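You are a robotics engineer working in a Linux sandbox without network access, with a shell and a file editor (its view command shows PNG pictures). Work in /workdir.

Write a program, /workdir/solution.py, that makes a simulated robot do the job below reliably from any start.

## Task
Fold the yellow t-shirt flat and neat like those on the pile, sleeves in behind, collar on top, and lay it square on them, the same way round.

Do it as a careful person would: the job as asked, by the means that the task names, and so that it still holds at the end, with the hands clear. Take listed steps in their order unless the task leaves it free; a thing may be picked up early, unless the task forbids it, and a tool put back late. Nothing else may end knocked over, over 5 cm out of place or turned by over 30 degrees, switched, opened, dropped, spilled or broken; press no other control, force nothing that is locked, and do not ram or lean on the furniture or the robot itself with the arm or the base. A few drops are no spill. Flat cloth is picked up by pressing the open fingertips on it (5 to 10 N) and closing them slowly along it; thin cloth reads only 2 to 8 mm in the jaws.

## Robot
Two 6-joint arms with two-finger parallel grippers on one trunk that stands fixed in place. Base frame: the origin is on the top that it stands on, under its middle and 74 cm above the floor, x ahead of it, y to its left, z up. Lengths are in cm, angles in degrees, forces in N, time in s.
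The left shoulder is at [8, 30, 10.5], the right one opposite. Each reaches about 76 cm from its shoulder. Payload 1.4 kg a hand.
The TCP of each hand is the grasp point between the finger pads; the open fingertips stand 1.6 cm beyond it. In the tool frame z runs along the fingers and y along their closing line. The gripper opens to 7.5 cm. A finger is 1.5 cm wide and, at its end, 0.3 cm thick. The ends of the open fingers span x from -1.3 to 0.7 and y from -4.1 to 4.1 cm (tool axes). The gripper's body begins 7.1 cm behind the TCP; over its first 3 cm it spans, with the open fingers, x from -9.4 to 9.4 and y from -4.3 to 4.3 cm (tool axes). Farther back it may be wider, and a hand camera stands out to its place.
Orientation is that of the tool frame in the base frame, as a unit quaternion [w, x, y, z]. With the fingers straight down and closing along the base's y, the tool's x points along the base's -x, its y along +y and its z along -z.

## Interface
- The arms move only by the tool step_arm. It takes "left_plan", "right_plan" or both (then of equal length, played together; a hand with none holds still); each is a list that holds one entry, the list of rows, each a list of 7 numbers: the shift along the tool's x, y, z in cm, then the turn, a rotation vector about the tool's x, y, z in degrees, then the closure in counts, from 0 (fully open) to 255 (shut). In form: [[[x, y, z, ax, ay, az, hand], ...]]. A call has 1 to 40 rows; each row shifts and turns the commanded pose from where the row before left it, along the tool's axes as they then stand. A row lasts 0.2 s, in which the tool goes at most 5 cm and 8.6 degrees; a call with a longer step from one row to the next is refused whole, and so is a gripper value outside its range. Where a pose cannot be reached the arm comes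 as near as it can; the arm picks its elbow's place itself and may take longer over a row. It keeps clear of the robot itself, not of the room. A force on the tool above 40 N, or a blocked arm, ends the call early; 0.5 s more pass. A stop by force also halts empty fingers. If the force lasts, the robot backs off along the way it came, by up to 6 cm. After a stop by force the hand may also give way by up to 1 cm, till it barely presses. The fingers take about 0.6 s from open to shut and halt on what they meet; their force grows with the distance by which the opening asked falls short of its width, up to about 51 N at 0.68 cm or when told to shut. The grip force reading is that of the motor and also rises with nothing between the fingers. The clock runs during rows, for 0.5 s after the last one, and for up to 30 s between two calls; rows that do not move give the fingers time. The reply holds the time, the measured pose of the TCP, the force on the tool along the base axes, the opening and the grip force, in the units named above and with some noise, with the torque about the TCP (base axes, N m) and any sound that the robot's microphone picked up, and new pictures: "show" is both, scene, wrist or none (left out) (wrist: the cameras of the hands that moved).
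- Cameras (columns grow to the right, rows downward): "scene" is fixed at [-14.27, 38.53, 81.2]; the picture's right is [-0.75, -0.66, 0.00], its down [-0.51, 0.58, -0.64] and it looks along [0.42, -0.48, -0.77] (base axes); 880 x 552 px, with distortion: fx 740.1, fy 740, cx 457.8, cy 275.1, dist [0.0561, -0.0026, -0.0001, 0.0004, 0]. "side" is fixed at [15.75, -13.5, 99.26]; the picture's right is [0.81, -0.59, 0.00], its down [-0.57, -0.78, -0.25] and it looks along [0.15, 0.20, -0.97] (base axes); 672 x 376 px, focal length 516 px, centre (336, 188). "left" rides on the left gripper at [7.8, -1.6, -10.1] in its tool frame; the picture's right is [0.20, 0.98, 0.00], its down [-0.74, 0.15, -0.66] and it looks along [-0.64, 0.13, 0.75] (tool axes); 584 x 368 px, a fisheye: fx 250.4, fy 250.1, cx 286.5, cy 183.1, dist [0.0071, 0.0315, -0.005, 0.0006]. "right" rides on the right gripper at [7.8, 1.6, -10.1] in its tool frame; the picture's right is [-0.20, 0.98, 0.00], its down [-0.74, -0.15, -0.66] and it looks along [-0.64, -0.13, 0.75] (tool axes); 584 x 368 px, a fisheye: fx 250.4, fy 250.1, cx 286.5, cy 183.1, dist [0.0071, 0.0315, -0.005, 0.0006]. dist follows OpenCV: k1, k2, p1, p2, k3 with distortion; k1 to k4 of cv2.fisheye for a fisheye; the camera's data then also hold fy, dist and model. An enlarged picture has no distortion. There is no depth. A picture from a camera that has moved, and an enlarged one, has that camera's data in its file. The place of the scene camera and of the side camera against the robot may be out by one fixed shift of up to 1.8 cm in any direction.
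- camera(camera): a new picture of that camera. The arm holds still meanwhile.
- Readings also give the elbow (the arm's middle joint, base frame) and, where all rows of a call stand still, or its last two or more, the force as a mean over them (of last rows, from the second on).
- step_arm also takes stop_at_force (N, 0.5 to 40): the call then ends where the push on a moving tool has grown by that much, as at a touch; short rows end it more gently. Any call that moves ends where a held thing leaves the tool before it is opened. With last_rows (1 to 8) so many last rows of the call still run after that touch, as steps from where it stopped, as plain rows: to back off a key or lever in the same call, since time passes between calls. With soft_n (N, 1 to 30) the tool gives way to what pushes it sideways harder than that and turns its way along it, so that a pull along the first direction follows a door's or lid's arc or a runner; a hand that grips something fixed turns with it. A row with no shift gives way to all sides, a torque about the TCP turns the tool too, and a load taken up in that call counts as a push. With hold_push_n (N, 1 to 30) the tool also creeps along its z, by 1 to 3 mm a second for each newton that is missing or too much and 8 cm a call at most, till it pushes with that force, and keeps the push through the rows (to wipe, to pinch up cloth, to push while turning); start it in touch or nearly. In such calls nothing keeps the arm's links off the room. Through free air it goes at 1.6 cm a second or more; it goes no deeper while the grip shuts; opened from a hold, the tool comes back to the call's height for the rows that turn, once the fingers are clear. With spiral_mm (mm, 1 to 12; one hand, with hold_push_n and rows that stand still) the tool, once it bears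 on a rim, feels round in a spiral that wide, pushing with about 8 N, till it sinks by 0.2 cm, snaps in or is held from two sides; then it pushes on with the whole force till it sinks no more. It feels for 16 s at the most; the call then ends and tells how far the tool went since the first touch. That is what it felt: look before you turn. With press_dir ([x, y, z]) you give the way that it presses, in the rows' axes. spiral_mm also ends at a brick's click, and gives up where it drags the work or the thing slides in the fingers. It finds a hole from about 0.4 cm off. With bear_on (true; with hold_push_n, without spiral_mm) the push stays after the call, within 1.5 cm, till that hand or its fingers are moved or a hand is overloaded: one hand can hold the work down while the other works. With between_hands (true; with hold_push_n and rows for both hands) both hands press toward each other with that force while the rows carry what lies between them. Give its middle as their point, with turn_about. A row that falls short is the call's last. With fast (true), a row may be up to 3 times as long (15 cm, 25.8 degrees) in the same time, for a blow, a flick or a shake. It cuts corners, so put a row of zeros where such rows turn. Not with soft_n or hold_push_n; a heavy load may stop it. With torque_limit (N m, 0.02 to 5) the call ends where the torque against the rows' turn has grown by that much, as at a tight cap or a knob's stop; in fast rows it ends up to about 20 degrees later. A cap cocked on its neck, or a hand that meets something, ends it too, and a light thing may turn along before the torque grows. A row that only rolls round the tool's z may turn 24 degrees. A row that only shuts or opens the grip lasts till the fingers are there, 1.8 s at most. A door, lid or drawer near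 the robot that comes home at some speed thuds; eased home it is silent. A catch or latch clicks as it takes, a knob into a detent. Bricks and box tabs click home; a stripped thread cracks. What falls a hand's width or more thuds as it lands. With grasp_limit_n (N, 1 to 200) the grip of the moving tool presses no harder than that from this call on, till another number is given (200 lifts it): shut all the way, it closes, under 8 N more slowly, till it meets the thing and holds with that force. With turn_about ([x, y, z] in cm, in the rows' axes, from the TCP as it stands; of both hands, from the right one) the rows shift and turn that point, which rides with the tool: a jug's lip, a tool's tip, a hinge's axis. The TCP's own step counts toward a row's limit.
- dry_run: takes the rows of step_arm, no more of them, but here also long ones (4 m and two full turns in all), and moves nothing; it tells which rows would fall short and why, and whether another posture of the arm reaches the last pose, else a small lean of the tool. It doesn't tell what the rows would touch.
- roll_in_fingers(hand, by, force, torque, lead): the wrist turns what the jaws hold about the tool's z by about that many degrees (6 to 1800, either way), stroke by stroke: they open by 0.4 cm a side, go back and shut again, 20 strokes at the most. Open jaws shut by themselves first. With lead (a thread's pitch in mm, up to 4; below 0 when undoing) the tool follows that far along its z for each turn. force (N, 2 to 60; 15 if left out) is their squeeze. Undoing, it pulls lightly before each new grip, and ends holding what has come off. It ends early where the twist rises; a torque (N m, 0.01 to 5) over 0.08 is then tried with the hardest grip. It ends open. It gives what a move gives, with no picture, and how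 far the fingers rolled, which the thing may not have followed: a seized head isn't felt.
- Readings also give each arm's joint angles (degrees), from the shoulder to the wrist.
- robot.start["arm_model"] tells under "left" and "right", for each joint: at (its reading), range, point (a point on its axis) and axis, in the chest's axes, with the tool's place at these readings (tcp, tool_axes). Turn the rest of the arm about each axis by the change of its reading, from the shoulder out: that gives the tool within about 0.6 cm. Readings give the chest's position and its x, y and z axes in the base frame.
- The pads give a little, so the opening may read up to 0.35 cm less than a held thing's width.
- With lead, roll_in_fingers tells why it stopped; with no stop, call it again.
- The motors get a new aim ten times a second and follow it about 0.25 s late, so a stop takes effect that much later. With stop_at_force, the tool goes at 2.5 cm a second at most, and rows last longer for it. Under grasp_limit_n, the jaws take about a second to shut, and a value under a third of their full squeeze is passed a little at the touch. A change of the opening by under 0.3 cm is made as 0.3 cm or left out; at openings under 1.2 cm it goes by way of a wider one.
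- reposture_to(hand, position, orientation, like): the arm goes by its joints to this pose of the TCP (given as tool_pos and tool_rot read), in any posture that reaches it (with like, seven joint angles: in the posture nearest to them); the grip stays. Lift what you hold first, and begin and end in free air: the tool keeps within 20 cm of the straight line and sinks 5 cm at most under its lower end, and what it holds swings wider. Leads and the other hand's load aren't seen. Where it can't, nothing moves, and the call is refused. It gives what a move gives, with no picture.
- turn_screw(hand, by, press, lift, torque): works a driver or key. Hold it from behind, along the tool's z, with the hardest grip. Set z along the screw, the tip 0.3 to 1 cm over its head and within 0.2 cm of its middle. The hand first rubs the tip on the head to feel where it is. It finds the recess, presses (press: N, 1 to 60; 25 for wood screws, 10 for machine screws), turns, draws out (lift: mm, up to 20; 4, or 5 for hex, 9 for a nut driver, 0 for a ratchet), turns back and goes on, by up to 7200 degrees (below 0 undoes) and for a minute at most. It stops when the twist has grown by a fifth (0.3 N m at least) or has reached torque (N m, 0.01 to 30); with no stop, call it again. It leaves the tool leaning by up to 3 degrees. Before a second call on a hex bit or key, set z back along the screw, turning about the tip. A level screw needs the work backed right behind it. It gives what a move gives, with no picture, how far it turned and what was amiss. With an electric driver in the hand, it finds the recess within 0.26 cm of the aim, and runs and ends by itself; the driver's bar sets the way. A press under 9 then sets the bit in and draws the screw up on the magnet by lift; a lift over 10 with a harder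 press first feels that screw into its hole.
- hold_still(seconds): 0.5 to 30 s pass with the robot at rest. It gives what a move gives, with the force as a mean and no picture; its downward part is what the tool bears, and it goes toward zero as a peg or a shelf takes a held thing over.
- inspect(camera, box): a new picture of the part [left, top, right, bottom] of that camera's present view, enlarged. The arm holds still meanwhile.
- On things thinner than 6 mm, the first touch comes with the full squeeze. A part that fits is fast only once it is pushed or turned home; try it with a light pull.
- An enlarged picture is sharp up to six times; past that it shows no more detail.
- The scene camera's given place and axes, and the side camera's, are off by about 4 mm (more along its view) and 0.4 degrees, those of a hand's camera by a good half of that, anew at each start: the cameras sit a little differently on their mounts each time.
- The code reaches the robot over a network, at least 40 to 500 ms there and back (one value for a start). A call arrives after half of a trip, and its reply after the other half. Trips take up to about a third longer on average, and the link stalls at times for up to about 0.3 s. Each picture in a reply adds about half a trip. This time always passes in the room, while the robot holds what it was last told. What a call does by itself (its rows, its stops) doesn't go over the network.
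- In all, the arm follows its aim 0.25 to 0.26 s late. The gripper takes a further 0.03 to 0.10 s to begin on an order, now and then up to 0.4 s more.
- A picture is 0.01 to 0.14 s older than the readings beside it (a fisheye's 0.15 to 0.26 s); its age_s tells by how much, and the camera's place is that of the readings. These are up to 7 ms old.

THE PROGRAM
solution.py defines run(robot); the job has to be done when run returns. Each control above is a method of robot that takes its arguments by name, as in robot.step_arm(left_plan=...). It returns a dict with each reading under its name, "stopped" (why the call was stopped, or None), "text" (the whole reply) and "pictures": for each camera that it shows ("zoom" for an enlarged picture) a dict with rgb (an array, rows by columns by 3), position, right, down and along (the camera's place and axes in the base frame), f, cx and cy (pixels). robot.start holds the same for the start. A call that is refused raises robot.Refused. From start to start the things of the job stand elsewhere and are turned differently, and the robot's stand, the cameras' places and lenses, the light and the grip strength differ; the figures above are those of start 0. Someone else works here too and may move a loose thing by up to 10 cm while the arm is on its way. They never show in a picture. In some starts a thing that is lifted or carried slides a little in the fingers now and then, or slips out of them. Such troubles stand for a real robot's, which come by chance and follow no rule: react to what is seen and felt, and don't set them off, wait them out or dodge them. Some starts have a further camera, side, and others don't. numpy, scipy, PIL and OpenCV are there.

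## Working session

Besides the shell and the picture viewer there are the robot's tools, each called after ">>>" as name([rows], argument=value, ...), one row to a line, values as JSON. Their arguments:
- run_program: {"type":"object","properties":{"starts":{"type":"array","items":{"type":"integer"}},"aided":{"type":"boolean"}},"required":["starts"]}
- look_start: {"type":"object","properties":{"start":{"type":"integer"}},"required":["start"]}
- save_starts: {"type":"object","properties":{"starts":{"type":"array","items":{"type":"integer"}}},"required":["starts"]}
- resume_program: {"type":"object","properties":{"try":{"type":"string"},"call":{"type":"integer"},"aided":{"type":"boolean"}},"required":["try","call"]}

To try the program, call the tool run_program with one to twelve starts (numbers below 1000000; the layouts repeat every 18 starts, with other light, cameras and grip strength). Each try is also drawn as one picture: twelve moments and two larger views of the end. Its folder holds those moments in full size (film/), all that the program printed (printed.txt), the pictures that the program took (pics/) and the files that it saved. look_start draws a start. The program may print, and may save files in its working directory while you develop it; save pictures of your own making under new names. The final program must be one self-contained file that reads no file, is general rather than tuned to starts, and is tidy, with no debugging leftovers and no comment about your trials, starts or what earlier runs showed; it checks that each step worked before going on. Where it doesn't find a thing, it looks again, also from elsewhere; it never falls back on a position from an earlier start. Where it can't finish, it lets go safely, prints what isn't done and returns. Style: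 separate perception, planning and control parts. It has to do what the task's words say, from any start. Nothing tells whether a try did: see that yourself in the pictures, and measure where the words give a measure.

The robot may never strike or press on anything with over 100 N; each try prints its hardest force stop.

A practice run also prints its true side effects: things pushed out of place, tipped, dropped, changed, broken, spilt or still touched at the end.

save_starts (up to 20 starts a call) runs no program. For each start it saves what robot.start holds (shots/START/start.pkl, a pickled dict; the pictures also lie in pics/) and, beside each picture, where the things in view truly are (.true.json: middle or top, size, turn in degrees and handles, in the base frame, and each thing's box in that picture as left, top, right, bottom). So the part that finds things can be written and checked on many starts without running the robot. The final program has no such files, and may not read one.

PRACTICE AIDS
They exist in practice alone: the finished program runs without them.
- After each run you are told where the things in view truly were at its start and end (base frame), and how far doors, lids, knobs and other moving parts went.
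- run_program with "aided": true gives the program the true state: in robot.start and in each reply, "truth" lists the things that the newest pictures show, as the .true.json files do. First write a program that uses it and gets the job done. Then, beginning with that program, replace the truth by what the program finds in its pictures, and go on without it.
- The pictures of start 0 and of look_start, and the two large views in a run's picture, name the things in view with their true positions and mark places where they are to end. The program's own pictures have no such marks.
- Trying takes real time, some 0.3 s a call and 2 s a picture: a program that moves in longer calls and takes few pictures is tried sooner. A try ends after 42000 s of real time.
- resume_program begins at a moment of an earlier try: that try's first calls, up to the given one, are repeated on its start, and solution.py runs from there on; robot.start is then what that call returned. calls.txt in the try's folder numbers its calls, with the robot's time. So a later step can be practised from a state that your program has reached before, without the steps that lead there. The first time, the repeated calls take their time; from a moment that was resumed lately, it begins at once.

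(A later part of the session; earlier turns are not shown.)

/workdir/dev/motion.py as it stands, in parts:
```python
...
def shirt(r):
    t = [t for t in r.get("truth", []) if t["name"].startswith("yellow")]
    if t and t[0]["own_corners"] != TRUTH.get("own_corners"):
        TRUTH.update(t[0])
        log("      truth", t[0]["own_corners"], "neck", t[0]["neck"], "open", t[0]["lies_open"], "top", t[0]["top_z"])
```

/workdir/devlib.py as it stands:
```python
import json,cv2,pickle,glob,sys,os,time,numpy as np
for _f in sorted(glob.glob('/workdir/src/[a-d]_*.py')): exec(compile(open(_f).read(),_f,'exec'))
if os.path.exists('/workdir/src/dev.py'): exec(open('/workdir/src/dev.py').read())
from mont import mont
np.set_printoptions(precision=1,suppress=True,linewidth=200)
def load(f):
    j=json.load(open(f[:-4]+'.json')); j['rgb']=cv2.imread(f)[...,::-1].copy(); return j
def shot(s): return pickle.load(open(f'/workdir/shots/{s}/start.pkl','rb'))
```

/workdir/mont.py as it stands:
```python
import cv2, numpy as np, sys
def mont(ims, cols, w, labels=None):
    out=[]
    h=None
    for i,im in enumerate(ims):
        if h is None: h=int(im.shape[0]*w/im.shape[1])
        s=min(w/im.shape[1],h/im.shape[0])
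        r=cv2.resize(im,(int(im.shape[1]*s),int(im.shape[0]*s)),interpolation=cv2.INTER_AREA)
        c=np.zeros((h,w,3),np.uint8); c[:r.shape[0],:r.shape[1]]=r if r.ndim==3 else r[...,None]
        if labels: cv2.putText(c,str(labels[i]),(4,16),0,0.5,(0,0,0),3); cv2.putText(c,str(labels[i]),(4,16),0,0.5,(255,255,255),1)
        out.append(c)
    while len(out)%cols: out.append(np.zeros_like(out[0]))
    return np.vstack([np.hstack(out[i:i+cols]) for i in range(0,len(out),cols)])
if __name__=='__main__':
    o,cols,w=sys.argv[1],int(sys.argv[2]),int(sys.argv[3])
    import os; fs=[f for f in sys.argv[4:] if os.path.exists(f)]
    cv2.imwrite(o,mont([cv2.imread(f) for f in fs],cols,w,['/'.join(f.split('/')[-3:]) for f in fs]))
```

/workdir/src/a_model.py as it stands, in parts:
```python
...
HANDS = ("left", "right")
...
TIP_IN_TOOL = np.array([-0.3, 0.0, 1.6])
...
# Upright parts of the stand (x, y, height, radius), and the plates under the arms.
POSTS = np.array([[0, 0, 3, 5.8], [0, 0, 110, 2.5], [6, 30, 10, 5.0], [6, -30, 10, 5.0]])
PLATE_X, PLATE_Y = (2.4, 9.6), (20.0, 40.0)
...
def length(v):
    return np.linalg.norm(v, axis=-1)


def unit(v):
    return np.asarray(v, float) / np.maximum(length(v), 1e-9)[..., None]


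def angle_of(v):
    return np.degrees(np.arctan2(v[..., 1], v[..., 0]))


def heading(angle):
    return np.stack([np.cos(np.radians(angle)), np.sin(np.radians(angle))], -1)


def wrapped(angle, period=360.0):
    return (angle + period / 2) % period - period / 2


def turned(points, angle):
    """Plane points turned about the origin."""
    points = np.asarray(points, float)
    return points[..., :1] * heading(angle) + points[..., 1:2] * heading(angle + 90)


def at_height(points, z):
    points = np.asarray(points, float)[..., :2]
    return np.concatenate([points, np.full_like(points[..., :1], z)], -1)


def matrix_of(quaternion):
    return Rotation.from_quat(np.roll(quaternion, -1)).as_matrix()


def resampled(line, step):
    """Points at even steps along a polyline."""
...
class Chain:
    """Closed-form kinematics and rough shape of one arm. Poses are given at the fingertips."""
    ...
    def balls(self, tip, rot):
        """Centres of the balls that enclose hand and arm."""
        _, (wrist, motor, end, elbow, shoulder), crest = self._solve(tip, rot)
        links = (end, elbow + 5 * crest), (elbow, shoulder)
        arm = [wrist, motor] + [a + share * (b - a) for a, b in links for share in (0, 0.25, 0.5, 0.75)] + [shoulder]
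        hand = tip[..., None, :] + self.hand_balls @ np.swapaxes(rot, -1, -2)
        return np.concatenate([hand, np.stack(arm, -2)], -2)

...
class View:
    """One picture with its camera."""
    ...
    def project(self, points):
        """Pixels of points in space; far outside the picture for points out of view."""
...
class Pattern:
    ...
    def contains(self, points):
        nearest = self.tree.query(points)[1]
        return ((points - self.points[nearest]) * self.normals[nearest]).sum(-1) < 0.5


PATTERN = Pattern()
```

```bash
cd /workdir && sed -i 's/\[6, 30, 10, 5.0\], \[6, -30, 10, 5.0\]/[6, 30, 10, 6.0], [6, -30, 10, 6.0]/' src/a_model.py && cat > src/b_percept.py <<'EOF'

# ======================================================================================
# Perception
# ======================================================================================

CELL = 0.25
GRID_ORIGIN = np.array([-20.0, -85.0])
GRID = GRID_ORIGIN + CELL * np.moveaxis(np.indices((340, 680)), 0, -1)


def sampled(image, pixels):
    pixels = np.asarray(pixels, np.float32)
    rows = pixels.reshape(-1, pixels.shape[-2], 2)
    return cv2.remap(image, rows[..., 0], rows[..., 1], cv2.INTER_LINEAR).reshape(pixels.shape[:-1] + image.shape[2:])


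def on_grid(layer, points):
    """Values of a plan-view layer at points of the table plane."""
    cells = np.clip(np.rint((np.asarray(points)[..., :2] - GRID_ORIGIN) / CELL).astype(int), 0, np.array(layer.shape[:2]) - 1)
    return layer[cells[..., 0], cells[..., 1]]


def grown(mask, by):
    """The mask widened by so many cm, or narrowed if that is negative."""
    disc = cv2.getStructuringElement(cv2.MORPH_ELLIPSE, (2 * int(round(abs(by) / CELL)) + 1,) * 2)
    return (cv2.dilate if by > 0 else cv2.erode)(mask.astype(np.uint8), disc) > 0


def largest_patch(mask):
    labels, count = ndimage.label(mask)
    return labels == 1 + np.argmax(np.bincount(labels.ravel())[1:]) if count else mask


def area_of(mask):
    return np.count_nonzero(mask) * CELL ** 2


class Colours:
    """Colour classes of a picture, from ratios that do not depend on its brightness."""

    def __init__(self, rgb):
        r, g, b = np.moveaxis(cv2.GaussianBlur(rgb.astype(np.float32), (0, 0), 0.7) + 4, -1, 0)
        self.value = np.maximum(np.maximum(r, g), b)
        self.yellow = (b < 0.6 * g) & (g > 0.62 * r) & (g < 1.06 * r) & (r > 35)
        self.warm = (b < 0.85 * g) & (g > 0.55 * r) & (g < 1.1 * r) & (r > 30)
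        self.orange = (g < 0.58 * r) & (b < 0.5 * r) & (r > 60)
        self.teal = (r < 0.68 * g) & (b < 1.1 * g) & (b > 0.72 * g) & (g > 30)
        self.blue = (b > 1.08 * g) & (g > 1.08 * r) & (b > 35)
        self.pale = (b > 0.78 * g) & (r > 0.85 * b) & (g > 0.8 * r)


def camera_shift(view):
    """How far a fixed camera truly stands from its given place, judged by the dark plates under the arms."""
    points, normals = [], []
    for side in (1, -1):
        for x in np.arange(PLATE_X[0] + 0.6, PLATE_X[1] - 0.5, 0.4):
            points += [(x, side * PLATE_Y[0]), (x, side * PLATE_Y[1])]
            normals += [(0, -side), (0, side)]
        for y in np.r_[PLATE_Y[0] + np.arange(0.6, 7, 0.6), PLATE_Y[1] - np.arange(0.6, 7, 0.6)]:
            points += [(PLATE_X[0], side * y), (PLATE_X[1], side * y)]
            normals += [(-1, 0), (1, 0)]
    points, normals = at_height(points, 0.2), at_height(normals, 0.0)
    rgb = view.rgb.astype(np.float32)
    blue = cv2.GaussianBlur(np.maximum(rgb[..., 2] - rgb[..., 0], 0), (0, 0), 0.7)
    dark = cv2.GaussianBlur((rgb.max(-1) < 110).astype(np.float32), (0, 0), 0.7)
    best = np.zeros(3)
    for span, step, gap in ((3.0, 0.5, 0.5), (0.6, 0.15, 0.25)):
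        axis = np.arange(-span, span + 1e-6, step)
        shifts = best + np.stack(np.meshgrid(axis, axis, axis), -1).reshape(-1, 3)
        inner = view.project(points - gap * normals - shifts[:, None])
        outer = view.project(points + gap * normals - shifts[:, None])
        score = (np.maximum(sampled(blue, outer) - sampled(blue, inner), 0) * sampled(dark, inner)).sum(1)
        best = shifts[np.argmax(score / max(score.max(), 1) - 0.004 * (shifts ** 2).sum(1))]
    return best


def unblocked(view, balls):
    """Picture mask that is 1 where none of the balls (x, y, z, radius) or the stand is in the way."""
    mask = np.ones(view.rgb.shape[:2], np.float32)
    stand = [(x, y, z, 0.8 * radius) for x, y, top, radius in POSTS for z in np.arange(0, min(top, 70) + 1, 2.0)]
    for *centre, radius in [*balls, *stand]:
        depth = (centre - view.pos) @ view.axes[2]
        if depth > 1:
            pixel = view.project(centre)
            cv2.circle(mask, (int(pixel[0]), int(pixel[1])), int((radius + 0.7) * view.focal[0] / depth), 0, -1)
    return mask


class PlanView:
    """The table from straight above, put together from several pictures; earlier ones take precedence."""

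    def __init__(self, views, balls, z=0.4):
        self.rgb = np.zeros(GRID.shape[:2] + (3,), np.uint8)
        self.seen = np.zeros(GRID.shape[:2], bool)
        self.z = z
        for view in views:
            self.add(view, balls)

    def add(self, view, balls):
        pixels = view.project(at_height(GRID, self.z))
        new = (sampled(unblocked(view, balls), pixels) > 0.99) & ~self.seen
        self.rgb[new] = sampled(view.rgb, pixels)[new]
        self.seen |= new


def find_table(plan):
    """Front edge (x), right edge and left edge (y) of the blue top, as far as it is seen."""
    cells = GRID[grown(grown(Colours(plan.rgb).blue & plan.seen, -1.5), 1.5)]
    return np.percentile(cells[:, 0], 99.8), np.percentile(cells[:, 1], 0.2), np.percentile(cells[:, 1], 99.8)


@dataclass
class Outline:
    """The shirt from above: its region, its rim (anticlockwise, in steps of RIM_STEP) and its print."""
    mask: np.ndarray
    rim: np.ndarray
    normals: np.ndarray
    sure: np.ndarray
    printed: np.ndarray

    def corners(self, reach=3.0):
        """Indices of the rim's outward corners, with the angle and the inward direction along the whole rim."""
        count = int(reach / RIM_STEP)
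        back, ahead = np.roll(self.rim, count, 0) - self.rim, np.roll(self.rim, -count, 0) - self.rim
        angle = (angle_of(back) - angle_of(ahead)) % 360
        sharpest = angle == ndimage.minimum_filter1d(angle, 2 * count - 1, mode="wrap")
        return np.flatnonzero(sharpest & (angle < 155) & self.sure), angle, heading(angle_of(ahead) + angle / 2)


RIM_STEP = 0.5


def find_shirt(plan, table):
    """The outline of the yellow shirt on the table (a mask), or None."""
    colours = Colours(plan.rgb)
    core = grown(grown(colours.yellow & plan.seen & table, -0.25), 0.25)
    core &= largest_patch(grown(core, 1.5))
    if area_of(core) < 60:
        return None
    core = ndimage.binary_propagation(core, mask=colours.yellow & plan.seen & grown(table, 4))
    filled = ndimage.binary_fill_holes(core | (grown(core, 0.25) & colours.warm & table))
    bright = colours.value > 0.75 * np.median(colours.value[core])
    ink = (colours.pale & bright | colours.orange) & plan.seen & grown(grown(filled, 4), -4)
    ink = grown(grown(ink, -0.25), 0.25) & grown(table, -0.5)
    mask = largest_patch(ndimage.binary_fill_holes(grown(grown(filled | ink, 0.25), -0.25)))
    contour = max(cv2.findContours(mask.astype(np.uint8), cv2.RETR_EXTERNAL, cv2.CHAIN_APPROX_NONE)[0], key=len)
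    rim = ndimage.gaussian_filter1d(GRID_ORIGIN + CELL * contour[:, 0, ::-1], 1.2, axis=0, mode="wrap")
    rim = resampled(np.r_[rim, rim[:1]], RIM_STEP)
    normals = turned(unit(np.roll(rim, -2, 0) - np.roll(rim, 2, 0)), -90)
    return Outline(mask, rim, normals, on_grid(grown(plan.seen, -0.75), rim), ink & mask)


@dataclass
class Match:
    """A placing of the flat pattern on an outline; fit tells for each pattern point how well it lies on the rim."""
    origin: np.ndarray
    angle: float
    fit: np.ndarray
    score: float

    def place(self, points):
        return self.origin + turned(points, self.angle)

    def local(self, points):
        return turned(np.asarray(points)[..., :2] - self.origin, -self.angle)


def likely_placings(rim, normals, count=70):
    """Origins and angles of the pattern that many pairs of like-turned rim and pattern points vote for."""
    turn = angle_of(normals)[:, None] - angle_of(PATTERN.normals)
    corner = rim.min(0) - 35
    size = (rim.max(0) + 36 - corner).astype(int)
    found = []
    for angle in range(0, 360, 4):
        i, j = np.nonzero(np.abs(wrapped(turn - angle)) < 12)
        cells = np.rint(rim[i] - turned(PATTERN.points[j] - PATTERN.MIDDLE, angle) - corner).astype(int)
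        weight = 1 / np.sqrt(np.bincount(PATTERN.edge))[PATTERN.edge[j]]
        votes = np.bincount(cells[:, 0] * size[1] + cells[:, 1], weight, size.prod()).reshape(size)
        votes = cv2.GaussianBlur(votes.astype(np.float32), (0, 0), 0.8)
        peaks = np.argwhere((votes == cv2.dilate(votes, np.ones((5, 5)))) & (votes > 0.75 * votes.max()))
        found += [(votes[tuple(p)], *(corner + p - turned(PATTERN.MIDDLE, angle)), angle) for p in peaks]
    found = np.array(sorted(found, reverse=True)[:count])
    return found[:, 1:3], found[:, 3]


def match_pattern(outline):
    """The distinct ways in which part of the flat pattern fits the outline, best first."""
    rim, normals = outline.rim[outline.sure], outline.normals[outline.sure]
    tree = cKDTree(np.c_[rim, 3 * normals])
    origins, angles = likely_placings(rim, normals)
    for slack in (1.5, 1.2, 0.9, 0.7, 0.7, 0.7):
        arms, facing = turned(PATTERN.points, angles[:, None]), turned(PATTERN.normals, angles[:, None])
        gap, nearest = tree.query(np.concatenate([origins[:, None] + arms, 3 * facing], -1), distance_upper_bound=3)
        fit = np.exp(-0.5 * (gap / slack) ** 2)
        miss = ((rim[nearest % len(rim)] - origins[:, None] - arms) * facing).sum(-1)
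        slope = np.concatenate([facing, (turned(arms, 90) * facing).sum(-1, keepdims=True)], -1)
        step = np.linalg.solve(np.einsum("kn,kni,knj->kij", fit, slope, slope) + np.diag([1, 1, 100]),
                               np.einsum("kn,kni->ki", fit * miss, slope)[..., None])[..., 0]
        origins, angles = origins + step[:, :2], angles + np.degrees(step[:, 2])
    cloth, ink = GRID[::6, ::6][outline.mask[::6, ::6]], GRID[outline.printed]
    matches = []
    for origin, angle, row in zip(origins, angles, np.minimum(1.25 * fit, 1)):
        match = Match(origin, angle, row, 0.0)
        match.score = 2 * (np.sqrt(np.bincount(PATTERN.edge, row) + 1) - 1).sum() + 8 * PATTERN.contains(match.local(cloth)).mean()
        if len(ink) > 50 and length(match.local(ink.mean(0)) - PATTERN.PRINT) < 5:
            match.score += 3
        matches.append(match)
    distinct = []
    for match in sorted(matches, key=lambda m: -m.score):
        if all(abs(wrapped(match.angle - m.angle)) > 15 or length(match.origin - m.origin) > 6 for m in distinct):
            distinct.append(match)
    return distinct
EOF
cat > src/dev.py <<'EOF'

import time, os
_log = None
def log(*a):
    global _log
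    _log = _log or open("log.txt", "w")
    np.set_printoptions(precision=1, suppress=True, linewidth=200)
    print(*a, file=_log, flush=True)
TRUTH = {}
def log_truth(r):
    t = [t for t in r.get("truth", []) if t["name"].startswith("yellow")]
    if t and t[0].get("own_corners") != TRUTH.get("own_corners"):
        TRUTH.update(t[0])
        log("      truth", t[0].get("own_corners"), "neck", t[0].get("neck"), "open", t[0].get("lies_open"), "top", t[0].get("top_z"))
def sketch(plan, outline=None, match=None, grasps=(), text="", box=(2, 54, -36, 36), k=2, truth=None):
    i0, i1 = [int((v - GRID_ORIGIN[0]) / CELL) for v in box[:2]]; j0, j1 = [int((v - GRID_ORIGIN[1]) / CELL) for v in box[2:]]
    im = cv2.resize(plan.rgb[i0:i1 + 1, j0:j1 + 1][::-1, ::-1, ::-1].copy(), None, fx=k, fy=k, interpolation=cv2.INTER_CUBIC)
    px = lambda p: (int(round((box[3] - p[1]) / CELL * k + k / 2)), int(round((box[1] - p[0]) / CELL * k + k / 2)))
    if outline is not None:
        for p, s in zip(outline.rim[::2], outline.sure[::2]): cv2.circle(im, px(p), 0, (255, 255, 255) if s else (0, 0, 255), -1)
    if match is not None:
        for p, f in zip(match.place(PATTERN.points), match.fit): cv2.circle(im, px(p), 2 if f > .5 else 1, (0, 255, 0) if f > .5 else (255, 0, 255), -1)
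    for g in grasps:
        d = heading(g.closing) * g.gap / 2
        cv2.line(im, px(g.point - d), px(g.point + d), (0, 0, 255), 2)
    truth = truth or TRUTH
    if truth.get("own_corners"):
        for n, p in zip("hhssn", truth["own_corners"] + [truth["neck"]]): cv2.putText(im, n, (px(p)[0] - 4, px(p)[1] + 4), 0, .5, (0, 0, 0), 1)
    cv2.putText(im, text, (4, im.shape[0] - 8), 0, .55, (0, 0, 0), 3); cv2.putText(im, text, (4, im.shape[0] - 8), 0, .55, (255, 255, 255), 1)
    return im
_n = [0]
def keep(plan, outline=None, match=None, grasps=(), text="", **k):
    _n[0] += 1
    cv2.imwrite(f"s{_n[0]:02d}.jpg", sketch(plan, outline, match, grasps, text, **k))
    np.savez_compressed(f"s{_n[0]:02d}.npz", rgb=plan.rgb, seen=plan.seen, truth=np.array(TRUTH["own_corners"] + [TRUTH["neck"]] if TRUTH.get("own_corners") else []))
    log(f"== s{_n[0]:02d}", text, [(g.point, round(float(g.closing)), g.gap) for g in grasps])
def start_number():
    try: return int(os.getcwd().split("start")[-1].split("_")[0])
    except ValueError: return 0
EOF
cat > tmp/t2.py <<'EOF'
exec(open('/workdir/devlib.py').read())
ims=[]
for s in '1000 2 20 3 5 5003 6 77777 8 15'.split():
    st=shot(s); sh={c:camera_shift(View(st['pictures'][c])) for c in('side','scene')}
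    B=[]
    for h in HANDS:
        c=Chain(h,st['arm_model'][h],np.array(st['chest position'])); r=matrix_of(st[h+'_tool_rot']); B+=list(np.c_[c.balls(st[h+'_tool_pos']+r@TIP_IN_TOOL,r),c.radii])
    t=time.time(); P=PlanView([View(st['pictures'][c],sh[c]) for c in sh],B,0); t1=time.time()-t
    f,r,l=find_table(P); table=(GRID[...,0]<f)&(GRID[...,1]>r)&(GRID[...,1]<l)
    P=PlanView([View(load(sorted(glob.glob(f'runs/006_start{s}/pics/*_zoom.png'))[-1]),sh['side'])],[])
    t=time.time(); o=find_shirt(P,table); t2=time.time()-t; t=time.time(); M=match_pattern(o)
    print(s,f,r,l,round(t1,2),round(t2,2),round(time.time()-t,2),[round(m.score,1) for m in M[:4]])
    ims.append(sketch(P,o,M[0],text=s))
cv2.imwrite('tmp/a.jpg',mont(ims,4,450))
EOF
python tmp/t2.py
```

```text
1000 45.25 -49.5 66.75 0.03 0.03 0.05 [np.float64(19.6), np.float64(17.5), np.float64(17.4), np.float64(16.9)]
2 44.75 -39.5 79.58350000000064 0.03 0.03 0.07 [np.float64(19.5), np.float64(19.3), np.float64(19.2), np.float64(18.5)]
20 44.5 -39.25 79.75 0.03 0.03 0.08 [np.float64(20.2), np.float64(18.9), np.float64(18.3), np.float64(17.9)]
3 44.5 -39.5 63.25 0.03 0.03 0.07 [np.float64(19.2), np.float64(18.8), np.float64(18.5), np.float64(18.4)]
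5 44.25 -39.75 69.75 0.04 0.03 0.08 [np.float64(24.6), np.float64(21.4), np.float64(21.1), np.float64(20.5)]
5003 44.5 -39.5 78.75 0.04 0.03 0.07 [np.float64(22.9), np.float64(21.8), np.float64(21.8), np.float64(19.5)]
6 50.75 -35.5 84.25 0.04 0.03 0.08 [np.float64(23.5), np.float64(19.0), np.float64(19.0), np.float64(18.8)]
77777 44.5 -39.5 49.25 0.04 0.03 0.07 [np.float64(19.9), np.float64(19.7), np.float64(19.7), np.float64(19.1)]
8 50.0 -44.25 74.75 0.04 0.03 0.08 [np.float64(21.3), np.float64(19.1), np.float64(18.8), np.float64(18.1)]
15 44.75 -39.5 77.75 0.04 0.03 0.08 [np.float64(38.3), np.float64(21.2), np.float64(20.7), np.float64(20.6)]
```

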